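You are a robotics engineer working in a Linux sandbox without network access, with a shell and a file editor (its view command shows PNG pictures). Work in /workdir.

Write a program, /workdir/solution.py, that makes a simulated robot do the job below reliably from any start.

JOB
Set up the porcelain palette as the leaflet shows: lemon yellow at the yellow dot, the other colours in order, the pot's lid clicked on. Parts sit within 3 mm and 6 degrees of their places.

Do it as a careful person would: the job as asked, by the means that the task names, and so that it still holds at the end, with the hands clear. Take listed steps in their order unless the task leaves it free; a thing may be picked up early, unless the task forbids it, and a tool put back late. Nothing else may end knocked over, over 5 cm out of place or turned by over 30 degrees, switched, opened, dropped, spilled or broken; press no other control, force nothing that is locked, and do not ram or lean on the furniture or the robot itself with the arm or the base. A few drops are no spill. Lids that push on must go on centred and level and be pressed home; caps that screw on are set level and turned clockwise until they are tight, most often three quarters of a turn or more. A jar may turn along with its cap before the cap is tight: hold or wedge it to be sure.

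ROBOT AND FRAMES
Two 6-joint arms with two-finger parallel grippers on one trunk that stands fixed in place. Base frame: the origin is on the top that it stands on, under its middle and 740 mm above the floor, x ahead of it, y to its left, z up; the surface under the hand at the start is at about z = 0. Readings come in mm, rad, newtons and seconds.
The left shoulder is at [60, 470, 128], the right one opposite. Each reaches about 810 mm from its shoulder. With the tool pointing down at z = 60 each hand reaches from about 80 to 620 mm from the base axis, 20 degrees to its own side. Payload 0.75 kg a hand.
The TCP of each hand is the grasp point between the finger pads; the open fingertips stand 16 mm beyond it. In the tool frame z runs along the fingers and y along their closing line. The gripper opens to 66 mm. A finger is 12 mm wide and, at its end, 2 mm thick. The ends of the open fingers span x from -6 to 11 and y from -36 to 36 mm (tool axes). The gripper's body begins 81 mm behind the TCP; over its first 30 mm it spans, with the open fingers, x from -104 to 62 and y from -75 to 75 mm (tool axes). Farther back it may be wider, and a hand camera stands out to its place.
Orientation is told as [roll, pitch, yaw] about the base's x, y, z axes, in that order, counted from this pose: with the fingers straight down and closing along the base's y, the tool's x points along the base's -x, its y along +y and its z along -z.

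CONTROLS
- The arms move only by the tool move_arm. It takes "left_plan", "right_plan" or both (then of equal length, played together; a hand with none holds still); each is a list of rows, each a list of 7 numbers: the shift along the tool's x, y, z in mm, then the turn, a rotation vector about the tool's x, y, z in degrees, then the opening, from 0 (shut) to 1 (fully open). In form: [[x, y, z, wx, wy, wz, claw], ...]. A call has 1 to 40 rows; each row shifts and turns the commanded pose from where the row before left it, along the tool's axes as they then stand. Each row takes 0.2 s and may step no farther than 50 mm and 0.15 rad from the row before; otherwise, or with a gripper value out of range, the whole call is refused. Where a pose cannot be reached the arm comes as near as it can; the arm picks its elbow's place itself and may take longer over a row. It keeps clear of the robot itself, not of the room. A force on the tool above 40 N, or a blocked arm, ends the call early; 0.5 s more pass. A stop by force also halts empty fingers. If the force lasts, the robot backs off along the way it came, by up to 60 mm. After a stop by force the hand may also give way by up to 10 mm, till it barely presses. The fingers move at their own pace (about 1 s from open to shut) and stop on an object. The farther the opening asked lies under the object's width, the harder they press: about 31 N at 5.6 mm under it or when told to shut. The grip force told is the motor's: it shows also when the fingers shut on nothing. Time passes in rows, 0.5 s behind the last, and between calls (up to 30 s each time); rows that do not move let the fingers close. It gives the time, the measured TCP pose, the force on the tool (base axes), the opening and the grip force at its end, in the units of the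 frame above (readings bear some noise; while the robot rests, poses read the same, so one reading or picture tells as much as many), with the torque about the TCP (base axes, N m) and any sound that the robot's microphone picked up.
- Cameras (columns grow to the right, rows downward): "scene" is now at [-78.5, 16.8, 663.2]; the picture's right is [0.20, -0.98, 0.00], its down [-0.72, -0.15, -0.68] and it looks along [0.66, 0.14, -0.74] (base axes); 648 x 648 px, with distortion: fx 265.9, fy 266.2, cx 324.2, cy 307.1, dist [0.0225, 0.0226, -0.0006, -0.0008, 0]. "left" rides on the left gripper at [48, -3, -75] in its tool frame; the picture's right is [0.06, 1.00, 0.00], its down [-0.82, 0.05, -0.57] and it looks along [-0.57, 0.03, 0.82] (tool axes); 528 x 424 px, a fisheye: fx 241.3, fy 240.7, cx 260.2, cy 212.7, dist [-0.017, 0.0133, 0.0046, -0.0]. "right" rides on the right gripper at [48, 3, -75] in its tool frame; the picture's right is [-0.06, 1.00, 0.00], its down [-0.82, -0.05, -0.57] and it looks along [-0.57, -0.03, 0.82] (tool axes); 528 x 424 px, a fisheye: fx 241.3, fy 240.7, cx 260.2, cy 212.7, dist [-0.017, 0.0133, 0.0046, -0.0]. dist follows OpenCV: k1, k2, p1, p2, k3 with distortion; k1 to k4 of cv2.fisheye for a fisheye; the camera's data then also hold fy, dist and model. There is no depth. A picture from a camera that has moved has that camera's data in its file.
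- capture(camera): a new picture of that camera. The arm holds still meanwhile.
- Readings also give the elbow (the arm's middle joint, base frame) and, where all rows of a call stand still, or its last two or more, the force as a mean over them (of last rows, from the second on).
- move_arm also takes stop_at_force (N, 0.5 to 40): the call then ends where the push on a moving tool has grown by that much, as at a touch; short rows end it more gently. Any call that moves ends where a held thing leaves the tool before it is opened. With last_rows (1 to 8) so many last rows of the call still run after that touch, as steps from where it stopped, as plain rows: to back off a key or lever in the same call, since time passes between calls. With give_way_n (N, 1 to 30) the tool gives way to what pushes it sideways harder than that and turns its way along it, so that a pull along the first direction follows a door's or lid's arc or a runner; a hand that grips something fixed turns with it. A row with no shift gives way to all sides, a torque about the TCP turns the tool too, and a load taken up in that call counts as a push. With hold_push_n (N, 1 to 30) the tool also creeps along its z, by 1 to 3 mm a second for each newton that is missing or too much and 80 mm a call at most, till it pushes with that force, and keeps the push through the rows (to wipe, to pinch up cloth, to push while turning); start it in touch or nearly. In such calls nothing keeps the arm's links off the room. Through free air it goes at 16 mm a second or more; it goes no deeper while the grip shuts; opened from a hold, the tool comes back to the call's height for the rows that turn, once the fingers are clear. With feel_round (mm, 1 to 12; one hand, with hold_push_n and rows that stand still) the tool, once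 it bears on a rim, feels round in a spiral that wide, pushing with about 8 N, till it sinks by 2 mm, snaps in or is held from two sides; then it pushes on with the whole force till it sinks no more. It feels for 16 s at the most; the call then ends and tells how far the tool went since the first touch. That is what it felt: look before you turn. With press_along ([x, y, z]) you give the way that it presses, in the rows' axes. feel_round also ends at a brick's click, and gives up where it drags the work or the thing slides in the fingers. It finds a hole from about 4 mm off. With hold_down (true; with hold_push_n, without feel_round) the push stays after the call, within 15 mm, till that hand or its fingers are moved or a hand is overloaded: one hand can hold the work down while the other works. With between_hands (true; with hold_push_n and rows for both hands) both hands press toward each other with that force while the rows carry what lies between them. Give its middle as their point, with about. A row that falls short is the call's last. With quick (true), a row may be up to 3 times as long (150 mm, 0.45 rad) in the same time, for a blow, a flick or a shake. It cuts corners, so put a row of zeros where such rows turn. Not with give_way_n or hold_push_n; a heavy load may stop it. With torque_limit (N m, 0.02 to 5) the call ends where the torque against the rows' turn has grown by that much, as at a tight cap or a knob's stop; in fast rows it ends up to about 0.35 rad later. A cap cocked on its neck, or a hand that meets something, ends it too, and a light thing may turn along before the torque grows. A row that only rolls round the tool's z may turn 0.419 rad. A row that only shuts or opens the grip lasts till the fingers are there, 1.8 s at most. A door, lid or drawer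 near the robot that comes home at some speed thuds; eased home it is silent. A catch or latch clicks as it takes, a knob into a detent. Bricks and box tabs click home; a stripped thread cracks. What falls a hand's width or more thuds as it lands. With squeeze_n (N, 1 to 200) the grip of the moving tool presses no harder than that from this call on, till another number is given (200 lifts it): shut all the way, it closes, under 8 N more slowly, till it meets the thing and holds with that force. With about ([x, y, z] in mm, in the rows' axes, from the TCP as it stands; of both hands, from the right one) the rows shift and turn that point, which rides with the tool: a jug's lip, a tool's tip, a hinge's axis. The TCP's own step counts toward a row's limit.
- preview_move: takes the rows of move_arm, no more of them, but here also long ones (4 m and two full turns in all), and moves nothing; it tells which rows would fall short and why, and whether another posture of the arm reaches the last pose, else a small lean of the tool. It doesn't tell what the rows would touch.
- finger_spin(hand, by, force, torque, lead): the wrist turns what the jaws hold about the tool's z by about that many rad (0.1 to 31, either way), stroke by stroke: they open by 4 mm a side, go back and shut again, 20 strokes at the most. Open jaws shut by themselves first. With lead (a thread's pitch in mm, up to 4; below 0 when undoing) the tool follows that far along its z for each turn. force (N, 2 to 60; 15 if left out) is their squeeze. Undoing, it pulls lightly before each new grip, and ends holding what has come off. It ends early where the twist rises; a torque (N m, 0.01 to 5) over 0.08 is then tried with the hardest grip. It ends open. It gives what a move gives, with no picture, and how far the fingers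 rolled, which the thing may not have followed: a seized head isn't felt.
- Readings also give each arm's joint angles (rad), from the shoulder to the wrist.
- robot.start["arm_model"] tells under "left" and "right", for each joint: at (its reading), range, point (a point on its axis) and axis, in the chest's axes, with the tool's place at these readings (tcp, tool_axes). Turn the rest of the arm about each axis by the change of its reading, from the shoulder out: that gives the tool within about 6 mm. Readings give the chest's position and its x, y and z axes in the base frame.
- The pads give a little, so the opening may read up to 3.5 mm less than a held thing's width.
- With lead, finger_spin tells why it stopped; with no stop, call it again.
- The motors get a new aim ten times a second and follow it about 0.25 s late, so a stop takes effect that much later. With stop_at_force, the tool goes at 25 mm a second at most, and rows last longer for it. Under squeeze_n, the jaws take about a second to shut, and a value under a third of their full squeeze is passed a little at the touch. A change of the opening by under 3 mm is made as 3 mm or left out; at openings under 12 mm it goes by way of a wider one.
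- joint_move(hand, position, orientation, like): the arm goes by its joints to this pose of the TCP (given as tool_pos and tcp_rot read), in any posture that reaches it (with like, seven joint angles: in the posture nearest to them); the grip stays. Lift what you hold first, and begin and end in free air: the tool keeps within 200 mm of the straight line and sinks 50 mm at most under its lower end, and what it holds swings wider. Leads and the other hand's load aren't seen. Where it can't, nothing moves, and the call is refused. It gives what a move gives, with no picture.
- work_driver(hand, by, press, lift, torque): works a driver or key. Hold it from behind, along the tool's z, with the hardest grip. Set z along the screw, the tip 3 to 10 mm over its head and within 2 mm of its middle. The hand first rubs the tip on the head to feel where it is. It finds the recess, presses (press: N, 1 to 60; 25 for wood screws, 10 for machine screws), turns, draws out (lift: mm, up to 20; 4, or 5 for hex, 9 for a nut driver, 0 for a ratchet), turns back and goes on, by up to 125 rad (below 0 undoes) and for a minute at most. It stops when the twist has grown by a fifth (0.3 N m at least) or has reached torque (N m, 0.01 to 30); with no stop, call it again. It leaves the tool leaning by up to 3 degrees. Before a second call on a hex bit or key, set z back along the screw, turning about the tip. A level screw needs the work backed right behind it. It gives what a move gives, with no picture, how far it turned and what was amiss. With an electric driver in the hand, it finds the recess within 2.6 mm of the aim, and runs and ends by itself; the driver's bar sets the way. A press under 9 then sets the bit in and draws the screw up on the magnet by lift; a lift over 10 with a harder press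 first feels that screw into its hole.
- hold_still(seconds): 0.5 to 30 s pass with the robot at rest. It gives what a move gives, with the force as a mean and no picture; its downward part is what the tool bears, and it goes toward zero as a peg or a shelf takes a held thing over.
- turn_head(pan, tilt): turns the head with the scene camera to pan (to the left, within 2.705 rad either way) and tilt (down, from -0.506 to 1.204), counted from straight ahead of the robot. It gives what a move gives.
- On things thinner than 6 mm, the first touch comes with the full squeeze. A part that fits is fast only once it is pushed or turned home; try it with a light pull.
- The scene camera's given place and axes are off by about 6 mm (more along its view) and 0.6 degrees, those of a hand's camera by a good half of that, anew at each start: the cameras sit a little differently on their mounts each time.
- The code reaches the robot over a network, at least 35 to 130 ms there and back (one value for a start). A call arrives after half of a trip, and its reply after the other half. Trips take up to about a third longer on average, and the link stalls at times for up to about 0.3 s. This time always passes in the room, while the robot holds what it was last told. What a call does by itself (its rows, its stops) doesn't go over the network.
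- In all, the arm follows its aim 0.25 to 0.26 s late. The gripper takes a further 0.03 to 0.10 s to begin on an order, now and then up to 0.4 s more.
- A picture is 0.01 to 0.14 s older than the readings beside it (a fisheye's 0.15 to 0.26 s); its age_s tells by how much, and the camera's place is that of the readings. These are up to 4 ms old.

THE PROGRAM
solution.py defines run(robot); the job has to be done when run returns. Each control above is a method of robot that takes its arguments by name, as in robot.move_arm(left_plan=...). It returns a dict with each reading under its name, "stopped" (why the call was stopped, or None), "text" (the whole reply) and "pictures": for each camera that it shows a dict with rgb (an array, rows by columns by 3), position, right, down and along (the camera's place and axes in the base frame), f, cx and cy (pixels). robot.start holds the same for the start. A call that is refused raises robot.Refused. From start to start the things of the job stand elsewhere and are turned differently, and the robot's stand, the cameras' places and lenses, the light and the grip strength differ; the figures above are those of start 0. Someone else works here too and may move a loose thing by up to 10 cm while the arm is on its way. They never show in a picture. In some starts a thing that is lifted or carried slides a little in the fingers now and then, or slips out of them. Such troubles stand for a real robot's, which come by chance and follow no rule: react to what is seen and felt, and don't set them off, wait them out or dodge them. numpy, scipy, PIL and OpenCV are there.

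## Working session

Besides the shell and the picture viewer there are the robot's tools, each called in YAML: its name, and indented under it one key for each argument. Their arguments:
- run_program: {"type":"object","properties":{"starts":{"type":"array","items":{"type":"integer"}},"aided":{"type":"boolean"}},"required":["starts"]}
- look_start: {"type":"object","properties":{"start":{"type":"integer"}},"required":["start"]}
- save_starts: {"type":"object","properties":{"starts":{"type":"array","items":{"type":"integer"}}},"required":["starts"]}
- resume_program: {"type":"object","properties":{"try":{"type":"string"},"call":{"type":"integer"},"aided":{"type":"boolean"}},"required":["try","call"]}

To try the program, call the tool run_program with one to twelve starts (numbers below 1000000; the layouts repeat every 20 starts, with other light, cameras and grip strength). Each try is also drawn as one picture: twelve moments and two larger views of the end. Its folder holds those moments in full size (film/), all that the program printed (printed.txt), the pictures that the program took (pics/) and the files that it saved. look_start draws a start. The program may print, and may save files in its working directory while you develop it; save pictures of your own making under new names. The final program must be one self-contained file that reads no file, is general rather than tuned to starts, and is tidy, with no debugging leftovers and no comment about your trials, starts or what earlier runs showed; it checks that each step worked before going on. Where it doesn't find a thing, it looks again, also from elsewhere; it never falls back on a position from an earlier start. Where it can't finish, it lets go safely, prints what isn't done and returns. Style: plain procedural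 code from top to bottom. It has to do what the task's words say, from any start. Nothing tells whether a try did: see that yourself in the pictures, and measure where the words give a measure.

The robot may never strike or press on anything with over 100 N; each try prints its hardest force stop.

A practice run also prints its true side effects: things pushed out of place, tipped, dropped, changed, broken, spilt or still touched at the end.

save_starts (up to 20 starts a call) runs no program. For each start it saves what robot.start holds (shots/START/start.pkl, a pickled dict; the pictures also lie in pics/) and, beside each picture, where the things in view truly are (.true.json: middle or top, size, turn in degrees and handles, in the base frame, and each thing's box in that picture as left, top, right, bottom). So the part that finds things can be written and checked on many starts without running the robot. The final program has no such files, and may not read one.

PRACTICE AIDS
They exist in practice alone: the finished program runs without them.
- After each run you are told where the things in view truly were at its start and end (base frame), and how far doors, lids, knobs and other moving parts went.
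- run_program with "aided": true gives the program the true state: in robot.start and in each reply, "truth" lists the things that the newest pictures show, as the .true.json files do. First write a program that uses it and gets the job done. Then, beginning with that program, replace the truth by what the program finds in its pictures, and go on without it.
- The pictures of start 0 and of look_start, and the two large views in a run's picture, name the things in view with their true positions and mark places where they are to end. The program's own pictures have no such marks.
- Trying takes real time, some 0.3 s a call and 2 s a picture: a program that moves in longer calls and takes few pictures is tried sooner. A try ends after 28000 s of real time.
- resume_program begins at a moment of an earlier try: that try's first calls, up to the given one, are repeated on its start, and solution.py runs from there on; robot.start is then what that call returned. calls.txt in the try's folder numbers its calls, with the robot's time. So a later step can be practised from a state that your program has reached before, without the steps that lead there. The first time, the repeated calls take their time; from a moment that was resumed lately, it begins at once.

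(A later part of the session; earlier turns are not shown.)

```bash
cd /workdir && ls && wc -l p*_*.py && cat p0_geom.py p1_vis.py p2_models.py
```

```text
build.sh
cal.py
dev.py
devlog.py
exp.py
exp2.py
fingers.pkl
mont.py
p0_geom.py
p1_vis.py
p2_models.py
p3_find.py
p4_motion.py
p5_plan.py
p6_job.py
pics
plot.py
runs
seated.pkl
sheet.py
shots
solution.py
start0
t1.py
t10.py
t11.py
t12.py
t13.py
t2.py
t3.py
t4.py
t5.py
t6.py
t7.py
t8.py
t9.py
v
   54 p0_geom.py
  137 p1_vis.py
  153 p2_models.py
  137 p3_find.py
  213 p4_motion.py
  119 p5_plan.py
  243 p6_job.py
 1056 total
import cv2
import numpy as np
from scipy.ndimage import map_coordinates
from scipy.optimize import linear_sum_assignment
from scipy.spatial.transform import Rotation

inv = np.linalg.inv
norm = np.linalg.norm
DOWN = np.diag([-1.0, 1.0, -1.0, 1.0])


def frame(rotation, position):
    pose = np.eye(4)
    pose[:3, :3], pose[:3, 3] = rotation, position
    return pose


def shift(x=0.0, y=0.0, z=0.0):
    return frame(np.eye(3), (x, y, z))


def twist(step):
    """Pose from a shift (mm) and a rotation vector (degrees)."""
    return frame(cv2.Rodrigues(np.radians(np.array(step[3:], float)))[0], step[:3])


def untwist(pose):
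    return np.r_[pose[:3, 3], Rotation.from_matrix(pose[:3, :3]).as_rotvec(degrees=True)]


def flat(x, y, z, yaw):
    return twist([x, y, z, 0, 0, yaw])


def yaw_of(pose):
    return np.degrees(np.arctan2(pose[1, 0] - pose[0, 1], pose[0, 0] + pose[1, 1]))


def tilt_of(pose):
    return np.degrees(np.arccos(np.clip(pose[2, 2], -1, 1)))


def wrap(angle, period=360.0):
    return (angle + period / 2) % period - period / 2


def unit(angle):
    return np.array([np.cos(np.radians(angle)), np.sin(np.radians(angle))])


def carry(pose, points):
    return points @ pose[:3, :3].T + pose[:3, 3]


# ---------------------------------------------------------------- pictures and edge fitting

def make_view(picture):
    """A picture with its lens, its nominal pose and the channels that edges are sought in."""
    rgb = cv2.GaussianBlur(np.asarray(picture["rgb"], np.float32), (0, 0), 0.7)
    axes = np.array([picture["right"], picture["down"], picture["along"]], float).T
    rows, columns = np.indices(rgb.shape[:2])
    free = (columns > 3) & (columns < rgb.shape[1] - 4) & (rows > 3) & (rows < rgb.shape[0] - 4)
    if picture["model"] == "fisheye":
        free &= np.hypot(columns - picture["cx"], rows - picture["cy"]) < 1.05 * picture["f"]
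    view = {key: picture[key] for key in ("f", "fy", "cx", "cy", "dist", "model")}
    white = np.percentile(rgb[free], 96, axis=0)
    view.update(rgb=rgb, free=free, white=white, pose=frame(Rotation.from_matrix(axes).as_matrix(), picture["position"]))
    return view


def project(view, points):
    """Pixels of points that are given in the camera's frame."""
    x, y, z = points[..., 0], points[..., 1], points[..., 2]
    k = view["dist"]
    if view["model"] == "fisheye":
        radius = np.hypot(x, y) + 1e-9
        angle = np.arctan2(radius, z)
        square = angle * angle
        scale = angle * (1 + square * (k[0] + square * (k[1] + square * (k[2] + square * k[3])))) / radius
        u, v = x * scale, y * scale
    else:
        x, y = x / np.maximum(z, 1e-3), y / np.maximum(z, 1e-3)
        square = x * x + y * y
        scale = 1 + square * (k[0] + square * (k[1] + square * k[4]))
        u = x * scale + 2 * k[2] * x * y + k[3] * (square + 2 * x * x)
        v = y * scale + 2 * k[3] * x * y + k[2] * (square + 2 * y * y)
    return np.stack([view["f"] * u + view["cx"], view["fy"] * v + view["cy"]], -1)


def pixels_at(image, pixels):
    """Bilinear samples of an image at an (n, m, 2) array of pixels."""
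    pixels = np.clip(pixels, -1e4, 1e4).astype(np.float32)
    return cv2.remap(image, pixels, None, cv2.INTER_LINEAR, borderMode=cv2.BORDER_REPLICATE)


def is_free(free, pixels):
    columns = np.clip(np.rint(pixels[..., 0]), 0, free.shape[1] - 1).astype(int)
    rows = np.clip(np.rint(pixels[..., 1]), 0, free.shape[0] - 1).astype(int)
    return free[rows, columns]


def line_edge(start, end, count, trim=0.0):
    """Edge samples (point, tangent); seen from above, the channel is higher to the right of the tangent."""
    start, end = np.array(start, float), np.array(end, float)
    length = norm(end - start)
    tangent = (end - start) / length
    points = start + np.linspace(trim, length - trim, count)[:, None] * tangent
    return np.hstack([points, np.tile(tangent, (count, 1))])


def ring_edge(centre, radius, z, count, outward):
    """Edge samples on a level circle; outward is +1 where the channel is higher outside."""
    cos, sin = unit((np.arange(count) + 0.5) * 360 / count)
    return np.c_[centre[0] + radius * cos, centre[1] + radius * sin, np.full(count, float(z)),
                 -sin * outward, cos * outward, np.zeros(count)]


def facing(edges, eye):
    """Which level edges have the eye on their higher side."""
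    return (eye[0] - edges[:, 0]) * edges[:, 4] - (eye[1] - edges[:, 1]) * edges[:, 3] > 0


def edge_pixels(view, pose, edges):
    """Pixels of edge samples and the unit normals toward their higher side."""
    pixels = project(view, carry(pose, edges[:, :3]))
    tangent = project(view, carry(pose, edges[:, :3] + 0.1 * edges[:, 3:6])) - pixels
    tangent /= norm(tangent, axis=1)[:, None] + 1e-12
    return pixels, np.c_[-tangent[:, 1], tangent[:, 0]]


def seek_edges(channel, pixels, normals, reach, least):
    """Offset along each normal to the best rising edge within reach, and whether there is one."""
    steps = np.arange(-reach - 1, reach + 1.01, 0.5)
    line = pixels[:, None] + normals[:, None] * steps[None, :, None]
    across = np.c_[-normals[:, 1], normals[:, 0]][:, None]
    profile = sum(pixels_at(channel, line + across * side) for side in (-1.5, 0, 1.5)) / 3
    slope = profile[:, 2:] - profile[:, :-2]
    before, peak, after, steps = slope[:, :-2], slope[:, 1:-1], slope[:, 2:], steps[2:-2]
    merit = peak * (peak >= before) * (peak >= after) * (peak > least) / (1 + (steps / reach) ** 2)
    at = np.arange(len(pixels)), merit.argmax(1)
    bend = np.minimum(before[at] - 2 * peak[at] + after[at], -1e-6)
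    return steps[at[1]] + np.clip(0.25 * (before[at] - after[at]) / bend, -0.5, 0.5), merit[at] > 0


def fit_edges(view, channel, model, pose, spread, reaches, free=None, least=2.0):
    """Refine a model's pose in the camera's frame; spread (mm, degrees) says how far the guess may be off.

    Gives the pose, the number of samples that lie on an edge and the number of samples in view.
    """
    free = view["free"] if free is None else free
    guess, swell = pose, 0.0
    stiffness = 1 / np.r_[spread, 0.3] ** 2
    nudges = [twist(0.01 * row) for row in np.eye(6)]
    for reach in reaches:
        edges = model(inv(pose)[:3, 3])
        pixels, normals = edge_pixels(view, pose, edges)
        shown = is_free(free, pixels)
        if shown.sum() < 8:
            return guess, 0, 1
        edges, pixels, normals = edges[shown], pixels[shown], normals[shown]
        offsets, found = seek_edges(channel, pixels, normals, reach, least)
        target = pixels + normals * offsets[:, None]
        slopes = [((project(view, carry(pose @ nudge, edges[:, :3])) - pixels) * normals).sum(1) / 0.01
                  for nudge in nudges]
        jacobian = np.c_[np.array(slopes).T, np.ones(len(edges))]
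        for scale in (reach / 2, reach / 4, reach / 5):
            miss = ((target - project(view, carry(pose, edges[:, :3]))) * normals).sum(1) - swell
            weight = found / (1 + (miss / scale) ** 2) / max(1.0, reach / 3) ** 2
            pull = jacobian.T @ (weight * miss) - stiffness * np.r_[untwist(inv(guess) @ pose), swell]
            step = np.linalg.solve(jacobian.T @ (jacobian * weight[:, None]) + np.diag(stiffness), pull)
            pose, swell = pose @ twist(step[:6]), swell + step[6]
    return pose, int((found & (abs(miss) < 0.9)).sum()), len(edges)


def best_guesses(view, channel, edges, poses, blur, count, free=None):
    """The poses at which a model's edges best agree with the blurred picture."""
    free = view["free"] if free is None else free
    soft = cv2.GaussianBlur(channel, (0, 0), blur)
    slope = np.dstack([cv2.Sobel(soft, -1, 1, 0), cv2.Sobel(soft, -1, 0, 1)])
    size = norm(slope, axis=2, keepdims=True)
    slope *= free[..., None] / (size + np.percentile(size, 75) + 1e-3)
    poses = np.array(poses)
    ends = [project(view, np.einsum("kij,nj->kni", poses[:, :3, :3], points) + poses[:, None, :3, 3])
            for points in (edges[:, :3], edges[:, :3] + 0.1 * edges[:, 3:6])]
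    tangent = ends[1] - ends[0]
    tangent /= norm(tangent, axis=2, keepdims=True) + 1e-12
    seen = pixels_at(slope.astype(np.float32), ends[0])
    merit = (seen[..., 1] * tangent[..., 0] - seen[..., 0] * tangent[..., 1]).sum(1)
    return list(poses[np.argsort(-merit)[:count]])


# ---------------------------------------------------------------- shapes

FLOOR, RIB_TOP, TRAY = 8.0, 13.2, 4.0
POCKET_RADIUS, CORNER, HALF_PLATE = 75.0, 100.9, 127.7
SLOPE = np.tan(np.radians(15))
HEIGHT = dict(well=20.0, cup=20.0, pot=48.0, lid=11.0)
RADIUS = dict(cup=21.7, pot=24.8, lid=27.8)
PAINTS = {"lemon yellow": (1.06, 1.0, 0.22), "ochre": (0.85, 0.64, 0.23), "orange": (1.02, 0.5, 0.16),
          "scarlet": (0.87, 0.14, 0.17), "rose": (1.02, 0.59, 0.77), "violet": (0.56, 0.27, 0.8),
          "ultramarine": (0.2, 0.32, 0.87), "turquoise": (0.18, 0.84, 0.91), "sap green": (0.29, 0.61, 0.21),
          "burnt sienna": (0.57, 0.29, 0.21), "slate grey": (0.62, 0.66, 0.74), "lamp black": (0.19, 0.18, 0.2)}


def list_parts():
    """The parts in the leaflet's order, each with its seat in the palette's frame; the dot lies toward -x."""
    parts = [dict(name=name, kind="well", colour=colour,
                  seat=flat(*POCKET_RADIUS * unit(180 - 30 * k), FLOOR, 90 - 30 * k))
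             for k, (name, colour) in enumerate(PAINTS.items())]
    parts += [dict(name=f"cup {k + 1}", kind="cup", colour=(0.78, 0.77, 0.78),
                   seat=flat(*CORNER * 2 ** 0.5 * unit(45 + 90 * k), FLOOR, 0)) for k in range(4)]
    parts.append(dict(name="pot", kind="pot", colour=(0.27, 0.43, 0.6), seat=shift(z=FLOOR)))
    parts.append(dict(name="lid", kind="lid", colour=(0.42, 0.65, 0.87), seat=shift(z=FLOOR + 39)))
    return [dict(part, pose=None, placed=False) for part in parts]


def well_corners(inset=0.0):
    """Outline of a paint well, anticlockwise; its wide end lies toward +y."""
    end = 25.0 - inset
    middle = 18.1 - inset / np.cos(np.radians(15))
    narrow, wide = middle - end * SLOPE, middle + end * SLOPE
    return np.array([(narrow, -end), (wide, end), (-wide, end), (-narrow, -end)])


def outline(kind, z):
    corners = well_corners() if kind == "well" else RADIUS[kind] * unit(np.arange(0, 360, 22.5)).T
    return np.c_[corners, np.full(len(corners), z)]


def outside(kind, points):
    """How far points, in a part's frame, lie outside its outline as seen from above."""
    x, y = points[..., 0], points[..., 1]
    if kind == "well":
        return np.maximum(abs(y) - 25.0, (abs(x) - 18.1 - y * SLOPE) * np.cos(np.radians(15)))
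    return np.hypot(x, y) - RADIUS[kind]


def loop_edge(corners, z, outward, spacing, trim):
    """Edge samples round an anticlockwise polygon."""
    sides = []
    for start, end in zip(corners, np.roll(corners, -1, 0)):
        start, end = (start, end)[::outward]
        sides.append(line_edge([*start, z], [*end, z], int((norm(end - start) - 2 * trim) / spacing) + 1, trim))
    return np.vstack(sides)


def rib_outline():
    """Both sides of all the palette's blue ribs, at their top."""
    edges = []
    for apothem, outward in ((46.3, -1), (49.6, 1), (100.4, -1), (103.6, 1)):
        corners = unit(15 + 30 * np.arange(12)).T * apothem / np.cos(np.radians(15))
        edges.append(loop_edge(corners, RIB_TOP, outward, 4.5, 5))
    for angle in range(15, 360, 30):
        spoke = np.vstack([line_edge([56, -1.6, RIB_TOP], [98, -1.6, RIB_TOP], 9),
                           line_edge([98, 1.6, RIB_TOP], [56, 1.6, RIB_TOP], 9)])
        edges.append(move_edges(flat(0, 0, 0, angle), spoke))
    edges += [ring_edge((0, 0), 25.4, RIB_TOP, 32, -1), ring_edge((0, 0), 28.6, RIB_TOP, 32, 1)]
    for x in (-CORNER, CORNER):
        for y in (-CORNER, CORNER):
            edges += [ring_edge((x, y), 22.4, RIB_TOP, 28, -1), ring_edge((x, y), 25.4, RIB_TOP, 28, 1)]
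    return np.vstack(edges)


def move_edges(pose, edges):
    return np.c_[carry(pose, edges[:, :3]), edges[:, 3:6] @ pose[:3, :3].T]


RIBS = rib_outline()
PLATE = loop_edge(HALF_PLATE * np.array([(1, -1), (1, 1), (-1, 1), (-1, -1)]), FLOOR, -1, 8, 25)
WELL_OUTSIDE = loop_edge(well_corners(), 20, -1, 3.5, 3)
WELL_INSIDE = loop_edge(well_corners(2.1), 20, 1, 3.5, 3)


def part_edges(kind, eye):
    """The edges of a part that show from an eye in its frame."""
    if kind == "well":
        inside = WELL_INSIDE.copy()
        inside[~facing(inside, eye), 2] -= 3.3
        return np.vstack([WELL_OUTSIDE, inside])
    radius, height = RADIUS[kind], HEIGHT[kind]
    top = ring_edge((0, 0), radius, height, 48, -1)
    near = ~facing(top, eye)
    edges = [top[~near], ring_edge((0, 0), radius, 0, 48, -1)[near]]
    if kind != "lid":
        edges.append(ring_edge((0, 0), radius - 2, height, 48, 1)[near])
    if norm(eye[:2]) > radius + 10:
        for side in (-1, 1):
            x, y = radius * unit(np.degrees(np.arctan2(eye[1], eye[0]) + side * np.arccos(radius / norm(eye[:2]))))
            edges.append(line_edge(*[(x, y, height), (x, y, 0)][::side], int(height / 5), 2))
    return np.vstack(edges)


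def palette_edges(placed, eye):
    """The edges of the palette and of the wells in it that the placed parts leave in view."""
    ribs = RIBS.copy()
    ribs[facing(ribs, eye), 2] = FLOOR
    edges = [ribs, PLATE[facing(PLATE, eye)]]
    for part in placed:
        if part["kind"] == "well":
            own = part_edges("well", carry(inv(part["seat"]), eye))
            edges.append(move_edges(part["seat"], own[len(WELL_OUTSIDE)::2]))
    edges = np.vstack(edges)
    rays = (eye - edges[:, :3]) / np.maximum(eye[2] - edges[:, 2:3], 1.0)
    for part in placed:
        hidden = np.zeros(len(edges), bool)
        for z in np.arange(part["seat"][2, 3] + HEIGHT[part["kind"]], RIB_TOP, -7.0):
            rise = z - edges[:, 2:3]
            crossing = carry(inv(part["seat"]), edges[:, :3] + rays * rise)
            hidden |= (outside(part["kind"], crossing) < 1.5) & (rise[:, 0] > 4)
        edges, rays = edges[~hidden], rays[~hidden]
    return edges


def channel_of(kind, rgb):
    """The mix of colours in which a kind of part stands out."""
    return rgb[..., 2] - 0.7 * rgb[..., 0] if kind in ("pot", "lid") else rgb.min(-1)


def finger_outline(opening, side):
    """One finger's silhouette in the tool's frame, from its knuckle over its tip and back along its pad."""
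    points = np.array([(21, 90, -25), (18.9, 10.6, -25), (8.1, 1, 16.3), (8.1, 0, 16.3), (-1.7, 0, 16.3),
                       (-14, 0, -57), (-19, 0, -90), (21, 90, -90)])
    return (points + (0, opening / 2 + 0.7, 0)) * (1, side, 1)


def finger_edges(opening):
    edges = []
    for side in (-1, 1):
        points = finger_outline(opening, side)
        for first, count, trim in ((1, 14, 4), (3, 4, 2.5), (4, 16, 5)):
            edges.append(line_edge(*points[first:first + 2][::side], count, trim))
    return np.vstack(edges)


def blank(view, free, outline, margin):
    """Take a closed outline, given in the camera's frame, out of a mask of free pixels."""
    dense = np.linspace(outline, np.roll(outline, -1, 0), 8, endpoint=False).transpose(1, 0, 2).reshape(-1, 3)
    polygon = np.rint(np.clip(project(view, dense), -2000, 2000)).astype(np.int32)
    cover = np.zeros(free.shape, np.uint8)
    cv2.fillPoly(cover, [polygon], 1)
    cv2.polylines(cover, [polygon], True, 1, 2 * margin + 1)
    return free & (cover == 0)
```

```bash
cd /workdir && cat p3_find.py p4_motion.py
```

```text
# ---------------------------------------------------------------- finding things

GRAIN = 2.0


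def grid_of(left, right, near, far, z):
    """Points of a level plane, GRAIN apart, with x along the columns and y along the rows."""
    xs, ys = np.meshgrid(np.arange(near, far + 0.1, GRAIN), np.arange(right, left + 0.1, GRAIN))
    return np.dstack([xs, ys, np.full(xs.shape, float(z))])


def colours_at(view, points):
    """The colours that a view shows at an (n, m, 3) array of points, and where it shows any."""
    pixels = project(view, carry(inv(view["pose"]), points))
    return pixels_at(view["rgb"], pixels), is_free(view["free"], pixels)


def likeness(image, shown, stencil, mask):
    """Normalised correlation of the shown parts of an image with a stencil, less where much is hidden."""
    def spread(values, kernel):
        return cv2.filter2D((values * shown).astype(np.float32), -1, (kernel / mask.sum()).astype(np.float32),
                            borderType=cv2.BORDER_CONSTANT)

    stencil = (stencil - stencil[mask].mean()) / stencil[mask].std() * mask
    share = np.maximum(spread(1, mask), 0.01)
    mean = spread(image, mask) / share
    variance = np.maximum(spread(image ** 2, mask) / share - mean ** 2, 0)
    return (spread(image, stencil) - mean * spread(1, stencil)) / np.sqrt((variance + 25) * np.maximum(share, 0.75))


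def sharpened(image):
    return image - cv2.GaussianBlur(image, (0, 0), 5 / GRAIN)


def shape_scores(view, kind, area, floor):
    """For each point of an area: how much it looks like a kind of part, at which yaw, and its colour."""
    grid = grid_of(*area, floor + dict(well=20, cup=11, pot=18, lid=9)[kind])
    patch = grid_of(42, -42, -42, 42, 0)
    rgb, shown = colours_at(view, grid)
    image = channel_of(kind, rgb)
    if kind == "well":
        image, yaws = sharpened(np.log(image + 30) * 150), np.arange(0, 360, 12)
        gaps = [outside(kind, carry(flat(0, 0, 0, -yaw), patch)) for yaw in yaws]
        scores = [likeness(image, shown, sharpened(np.exp(-((gap + 0.5) / 2.8) ** 2)), abs(gap + 3) < 9) / 0.65
                  for gap in gaps]
    else:
        yaws, gap = np.zeros(1), outside(kind, patch)
        scores = [likeness(image, shown, np.clip(-gap / 4, -1, 1), gap < 12) / 0.88]
    share = cv2.blur(shown.astype(np.float32), (9, 9))[..., None]
    colour = cv2.blur(rgb * shown[..., None], (9, 9)) / np.maximum(share, 0.01) / view["white"]
    return np.max(scores, 0), yaws[np.argmax(scores, 0)], colour


def colour_miss(seen, colour):
    """How far colours are from a paint's, which may lie in the shade."""
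    colour = np.array(colour)
    light = np.clip(seen @ colour / (colour @ colour), 0.55, 1.3)
    return norm(seen / light[..., None] - colour, axis=-1) + 0.15 * abs(1 - light)


def find_parts(view, parts, area, floor, expected, taken):
    """The poses of those of the parts that a view shows in an area, by name; expected places are favoured."""
    places, found = grid_of(*area, 0)[..., :2], {}
    vacant = np.ones(places.shape[:2], bool)
    for pose in taken:
        vacant &= norm(places - pose[:2, 3], axis=2) > 26
    for kind in ("well", "lid", "pot", "cup"):
        sought = [part for part in parts if part["kind"] == kind]
        if not sought:
            continue
        shape, yaws, colours = shape_scores(view, kind, area, floor)
        merits = {part["name"]: shape - 1.5 * colour_miss(colours, part["colour"]) for part in sought}
        for name in set(merits) & set(expected):
            merits[name] += 0.1 - np.minimum(norm(places - expected[name][:2, 3], axis=2) / 400, 0.25)
        while merits:
            name = max(merits, key=lambda name: (merits[name] * vacant).max())
            merit = merits.pop(name) * vacant
            at = np.unravel_index(merit.argmax(), merit.shape)
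            if merit[at] < LEAST_MERIT[kind]:
                break
            found[name] = flat(*places[at], floor, yaws[at])
            MERIT[name] = merit[at]
            vacant &= norm(places - places[at], axis=2) > 33
    return found


MERIT = {}
LEAST_MERIT = dict(well=0.4, lid=0.5, pot=0.4, cup=0.6)


def locate(view, channel, model, guess, span, spread, free=None):
    """Search round a guessed pose (base frame) for a model; gives its pose, its hits and their share."""
    start = inv(view["pose"]) @ guess
    guesses = [start]
    if span:
        steps = np.linspace(-span, span, 2 * int(span / 1.5) + 1)
        edges = model(inv(start)[:3, 3])
        guesses = best_guesses(view, channel, edges[::1 + len(edges) // 250],
                               [start @ flat(x, y, 0, yaw) for x in steps for y in steps for yaw in (-4, 0, 4)],
                               1.5, 5, free)
    fits = [fit_edges(view, channel, model, pose, spread, (7, 5, 4, 3, 2, 2), free) for pose in guesses]
    pose, hits, shown = max(fits, key=lambda fit: fit[1])
    return view["pose"] @ pose, hits, hits / shown


def locate_part(view, kind, guess, span, spread):
    return locate(view, channel_of(kind, view["rgb"]), lambda eye: part_edges(kind, eye), guess, span, spread)


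def locate_palette(view, placed, guess, span, spread, free=None):
    return locate(view, view["rgb"].min(2), lambda eye: palette_edges(placed, eye), guess, span, spread, free)


def find_palette(view, placed):
    """The palette's pose with its yellow dot toward -x, or None."""
    grid, patch = grid_of(450, -450, 60, 640, FLOOR), grid_of(150, -150, -150, 150, 0)
    rgb, shown = colours_at(view, grid)
    yaws, scores = np.arange(-45, 45, 6), []
    for yaw in yaws:
        local = abs(carry(flat(0, 0, 0, -yaw), patch)[..., :2])
        gap = local.max(2) - HALF_PLATE
        rings = np.exp(-((norm(local - CORNER, axis=2) - 24) / 4) ** 2)
        scores.append(likeness(rgb.min(2), shown, np.clip(-gap / 4, -1, 1) - 2 * rings,
                               (gap < 14) & (norm(local, axis=2) > 112)))
    turn, *at = np.unravel_index(np.argmax(scores), np.shape(scores))
    guess = flat(*grid[tuple(at)][:2], 0, yaws[turn])
    pose, hits, share = locate_palette(view, placed, guess, 6, [3, 3, 2, 0.3, 0.3, 3])
    turned = [pose @ flat(0, 0, 0, yaw) for yaw in range(0, 360, 90)]
    dots = [colours_at(view, carry(pose, grid_of(6, -6, -124, -110, FLOOR)))[0] / view["white"] for pose in turned]
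    yellow = [(dot[..., :2].min(2) - dot[..., 2]).max() for dot in dots]
    MERIT['pal'] = (np.max(scores), hits, share, np.round(yellow, 2))
    pose = turned[np.argmax(yellow)]
    if share < 0.4 or max(yellow) < 0.15:
        return None
    return flat(*pose[:2, 3], 0, yaw_of(pose))


# ---------------------------------------------------------------- arms

JOINTS = [0, 1, 3, 4, 5, 6]
FULL_OPENING = 66.0
STIFFNESS = np.array([250.0, 250.0, 250.0, 25.0, 25.0, 25.0]) * 1000
DITHER = np.array([0.006, 0.020, 0.012, 0.005, 0.007, 0.008])


def make_arm(robot, name):
    model = robot.start["arm_model"][name]
    chest = np.array(robot.start["chest position"])
    axes = np.array(model["axis"])[JOINTS]
    arm = dict(robot=robot, name=name, at=np.array(model["at"])[JOINTS], range=np.array(model["range"])[JOINTS],
               axis=axes / norm(axes, axis=1)[:, None], point=np.array(model["point"])[JOINTS] + chest,
               home=frame(Rotation.from_matrix(np.transpose(model["tool_axes"])).as_matrix(), model["tcp"] + chest),
               sag=np.zeros(6), opening=FULL_OPENING, offsets=[], parked=False, holds=None)
    take_readings(arm, robot.start)
    arm["aim"] = arm["read"]
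    return arm


def forward(arm, joints):
    """The tool's pose and its Jacobian at these joint angles."""
    pose, axes, points = np.eye(4), [], []
    for axis, point, angle in zip(arm["axis"], arm["point"], joints - arm["at"]):
        axes.append(pose[:3, :3] @ axis)
        points.append(carry(pose, point))
        rotation = cv2.Rodrigues(axis * angle)[0]
        pose = pose @ frame(rotation, point - rotation @ point)
    pose = pose @ arm["home"]
    return pose, np.vstack([np.cross(axes, pose[:3, 3] - np.array(points)).T, np.transpose(axes)])


def solve(arm, goal, joints):
    """Joint angles for a tool pose, sought from a posture near by."""
    for _ in range(40):
        pose, jacobian = forward(arm, joints)
        turn = Rotation.from_matrix(goal[:3, :3] @ pose[:3, :3].T).as_rotvec()
        step = np.linalg.lstsq(jacobian, np.r_[goal[:3, 3] - pose[:3, 3], turn], rcond=None)[0]
        joints = joints + step * min(1.0, 0.3 / (abs(step).max() + 1e-12))
        if abs(step).max() < 1e-5:
            break
    return joints


def posture(arm, goal):
    """Joint angles for a tool pose in the usual posture: elbow up, wrist unflipped."""
    wrist = carry(goal, np.array([0, 0, -200.0])) - arm["point"][1]
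    heading = np.degrees(np.arctan2(wrist[1], wrist[0]))
    roll = np.radians(wrap(yaw_of(goal @ DOWN) - heading))
    side = arm["axis"][0][2]
    return solve(arm, goal, np.array([side * np.radians(heading), 0.3, 1.4, 0.0, 1.5, -side * roll]))


def take_readings(arm, reply):
    name = arm["name"]
    turn = Rotation.from_euler("xyz", reply[name + "_tcp_rot"]).as_matrix()
    arm["read"] = frame(turn, reply[name + "_tool_pos"]) @ DOWN
    arm["joints"] = solve(arm, arm["read"], np.array(reply[name + "_joint angles"])[JOINTS])
    arm["width"] = reply[name + "_grip_width"]
    arm["reply"] = reply


def rows_to(start, poses, claw):
    return [[*map(float, untwist(inv(a) @ b)), claw] for a, b in zip([start] + poses, poses)]


def play(arm, poses, rest=0, **options):
    """Send the commanded tool through these poses; a move that is cut short raises RuntimeError."""
    steps = [arm["aim"]]
    for pose in poses:
        last, step = steps[-1], untwist(inv(steps[-1]) @ pose)
        count = int(max(1, np.ceil(max(norm(step[:3]) / 45, norm(step[3:]) / 8))))
        steps += [last @ twist(step * k / count) for k in range(1, count + 1)]
    rows = rows_to(steps[0], steps[1:] + steps[-1:] * rest, arm["opening"] / FULL_OPENING)
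    arm["aim"], arm["parked"] = steps[-1], False
    for first in range(0, len(rows), 40):
        reply = arm["robot"].move_arm(**{arm["name"] + "_plan": rows[first:first + 40]}, **options)
        take_readings(arm, reply)
        if reply["stopped"] or "out of reach" in reply["text"]:
            arm["aim"] = sagged(arm, arm["joints"])
            raise RuntimeError(reply["stopped"] or "out of reach")
    return reply


def sagged(arm, joints):
    """The pose to command so that the arm comes to rest at these joint angles."""
    return forward(arm, joints + arm["sag"])[0]


def route(arm, goals, stride=30.0, swing=8.0):
    """Commanded poses along straight lines through the goals, the wrist turning the way its range allows."""
    poses, first = [], solve(arm, arm["aim"], arm["joints"])
    for goal in goals:
        last = posture(arm, goal) + arm["sag"]
        start, end = forward(arm, first)[0], forward(arm, last)[0]
        turned = [forward(arm, first + (last - first) * k)[0] for k in np.linspace(0, 1, 5)]
        turn = sum(norm(untwist(inv(a) @ b)[3:]) for a, b in zip(turned, turned[1:]))
        count = int(max(1, np.ceil(max(norm(end[:3, 3] - start[:3, 3]) / stride, turn / (0.95 * swing)))))
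        poses += [frame(forward(arm, first + (last - first) * k)[0][:3, :3], (start + (end - start) * k)[:3, 3])
                  for k in np.arange(1, count + 1) / count]
        first = last
    return poses


def raised(pose, height):
    return shift(z=max(0.0, height - pose[2, 3])) @ pose


def way_to(arm, goal, height):
    """Up to a safe height, across, and down to a goal."""
    return route(arm, [raised(arm["read"], height), raised(goal, height), goal])


def can_reach(arm, goal, margin):
    """Whether the robot's own preview lets the tool come down to a goal, and somewhat nearer to its shoulder."""
    inward = (arm["point"][1] - goal[:3, 3]) * (1, 1, 0)
    poses = route(arm, [raised(goal, 170), shift(*inward * margin / norm(inward) - (0, 0, 5)) @ goal], 1000, 100)
    reply = arm["robot"].preview_move(**{arm["name"] + "_plan": rows_to(arm["aim"], poses, 1.0)})
    return "short" not in reply["text"]


def shake(arm, joints, count=10, size=1.0):
    """A dying wobble of all joints, which leaves them in the middle of their friction."""
    return [sagged(arm, joints + DITHER * size * (-1) ** (k // 2) * (1 - k / count)) for k in range(count)] + [
        sagged(arm, joints)]


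def pressing(arm, goal, force):
    """Joint angles that make the soft arm, held up at a goal, push straight down with a force."""
    joints = solve(arm, goal, arm["joints"])
    return joints - forward(arm, joints)[1][2] * force / STIFFNESS


def circling(arm, goal, force, radius):
    """One lap round a goal and back to it, pushing down and wobbling all the way."""
    laps = [shift(*radius * min(1.0, k / 2, (16 - k) / 2) * unit(30 * k)) @ goal for k in range(1, 17)]
    return [sagged(arm, pressing(arm, pose, force) + 0.6 * DITHER * (-1) ** (k // 2)) for k, pose in enumerate(laps)]


def settle(arm, goal, within, tries, lead=(), size=1.0):
    """Bring the read pose to a goal in free air, learning how far the joints sag; gives the miss."""
    joints = posture(arm, goal)
    for _ in range(tries):
        play(arm, list(lead) + shake(arm, joints, size=size), rest=1)
        lead = ()
        miss = arm["read"][:3, 3] - goal[:3, 3]
        gain = 0.8 if norm(miss) > 2 else 0.45
        arm["sag"] = np.clip(arm["sag"] + gain * np.clip(joints - arm["joints"], -0.03, 0.03), -0.08, 0.08)
        note("settle", miss, arm["sag"] * 1e3, joints)
        if norm(miss * (1, 1, 0.4)) < within:
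            break
    return miss


def park(arm, yaw=0):
    """Wait high up beside the work; the last move, by the joints, makes the commanded pose known again."""
    if arm["parked"]:
        return
    goal = flat(330, arm["point"][1][1], 260, yaw) @ DOWN
    play(arm, route(arm, [raised(arm["read"], 110), goal], 44)[:-1])
    take_readings(arm, arm["robot"].joint_move(
        hand=arm["name"], position=goal[:3, 3].tolist(), orientation=[0, 0, np.radians(yaw)],
        like=np.insert(posture(arm, goal), 2, 0).tolist()))
    arm["aim"], arm["parked"] = goal, not yaw


def set_opening(arm, opening, rest=4):
    arm["opening"] = float(np.clip(opening, 0, FULL_OPENING))
    return play(arm, [], rest=rest)


def hand_view(arm):
    """A picture from the hand, placed by the readings, with the fingers masked."""
    view = make_view(arm["robot"].capture(camera=arm["name"])["pictures"][arm["name"]])
    view["pose"] = arm["read"] @ arm["mount"]
    for side in (-1, 1):
        view["free"] = blank(view, view["free"], carry(inv(arm["mount"]), finger_outline(arm["width"], side)), 4)
    return view


def find_mount(arm):
    """Where the hand's camera really sits, from how the open fingers look, and how well they fit."""
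    play(arm, [], rest=2)
    view = make_view(arm["robot"].capture(camera=arm["name"])["pictures"][arm["name"]])
    channel = np.minimum(view["rgb"].max(2), 110)
    edges, nominal = finger_edges(arm["width"]), inv(view["pose"]) @ arm["read"]
    grid = np.arange(-9, 9.1, 1.5)
    guesses = [nominal @ shift(x, y, z) for x in grid for y in grid for z in grid]
    fits = [fit_edges(view, channel, lambda eye: edges, guess, [3, 3, 3, 0.2, 0.2, 0.2], (5, 3, 2))
            for guess in best_guesses(view, channel, edges, guesses, 2.5, 3)]
    pose, hits, shown = max(fits, key=lambda fit: fit[1])
    return inv(pose), hits / shown


def calibrate_mount(arm):
    best = 0.0
    for yaw in (0, 50, -50):
        park(arm, yaw)
        mount, share = find_mount(arm)
        note("mount", mount[:3, 3], share)
        if share >= best:
            arm["mount"], best = mount, share
        if best > 0.8:
            break


def offset_near(arm, pose):
    """How this arm's readings were last seen to differ from the survey near a pose."""
    near = sorted(arm["offsets"][::-1], key=lambda known: norm(known[0] - pose[:2, 3]) // 40)
    return shift(*near[0][1]) if near else np.eye(4)
```

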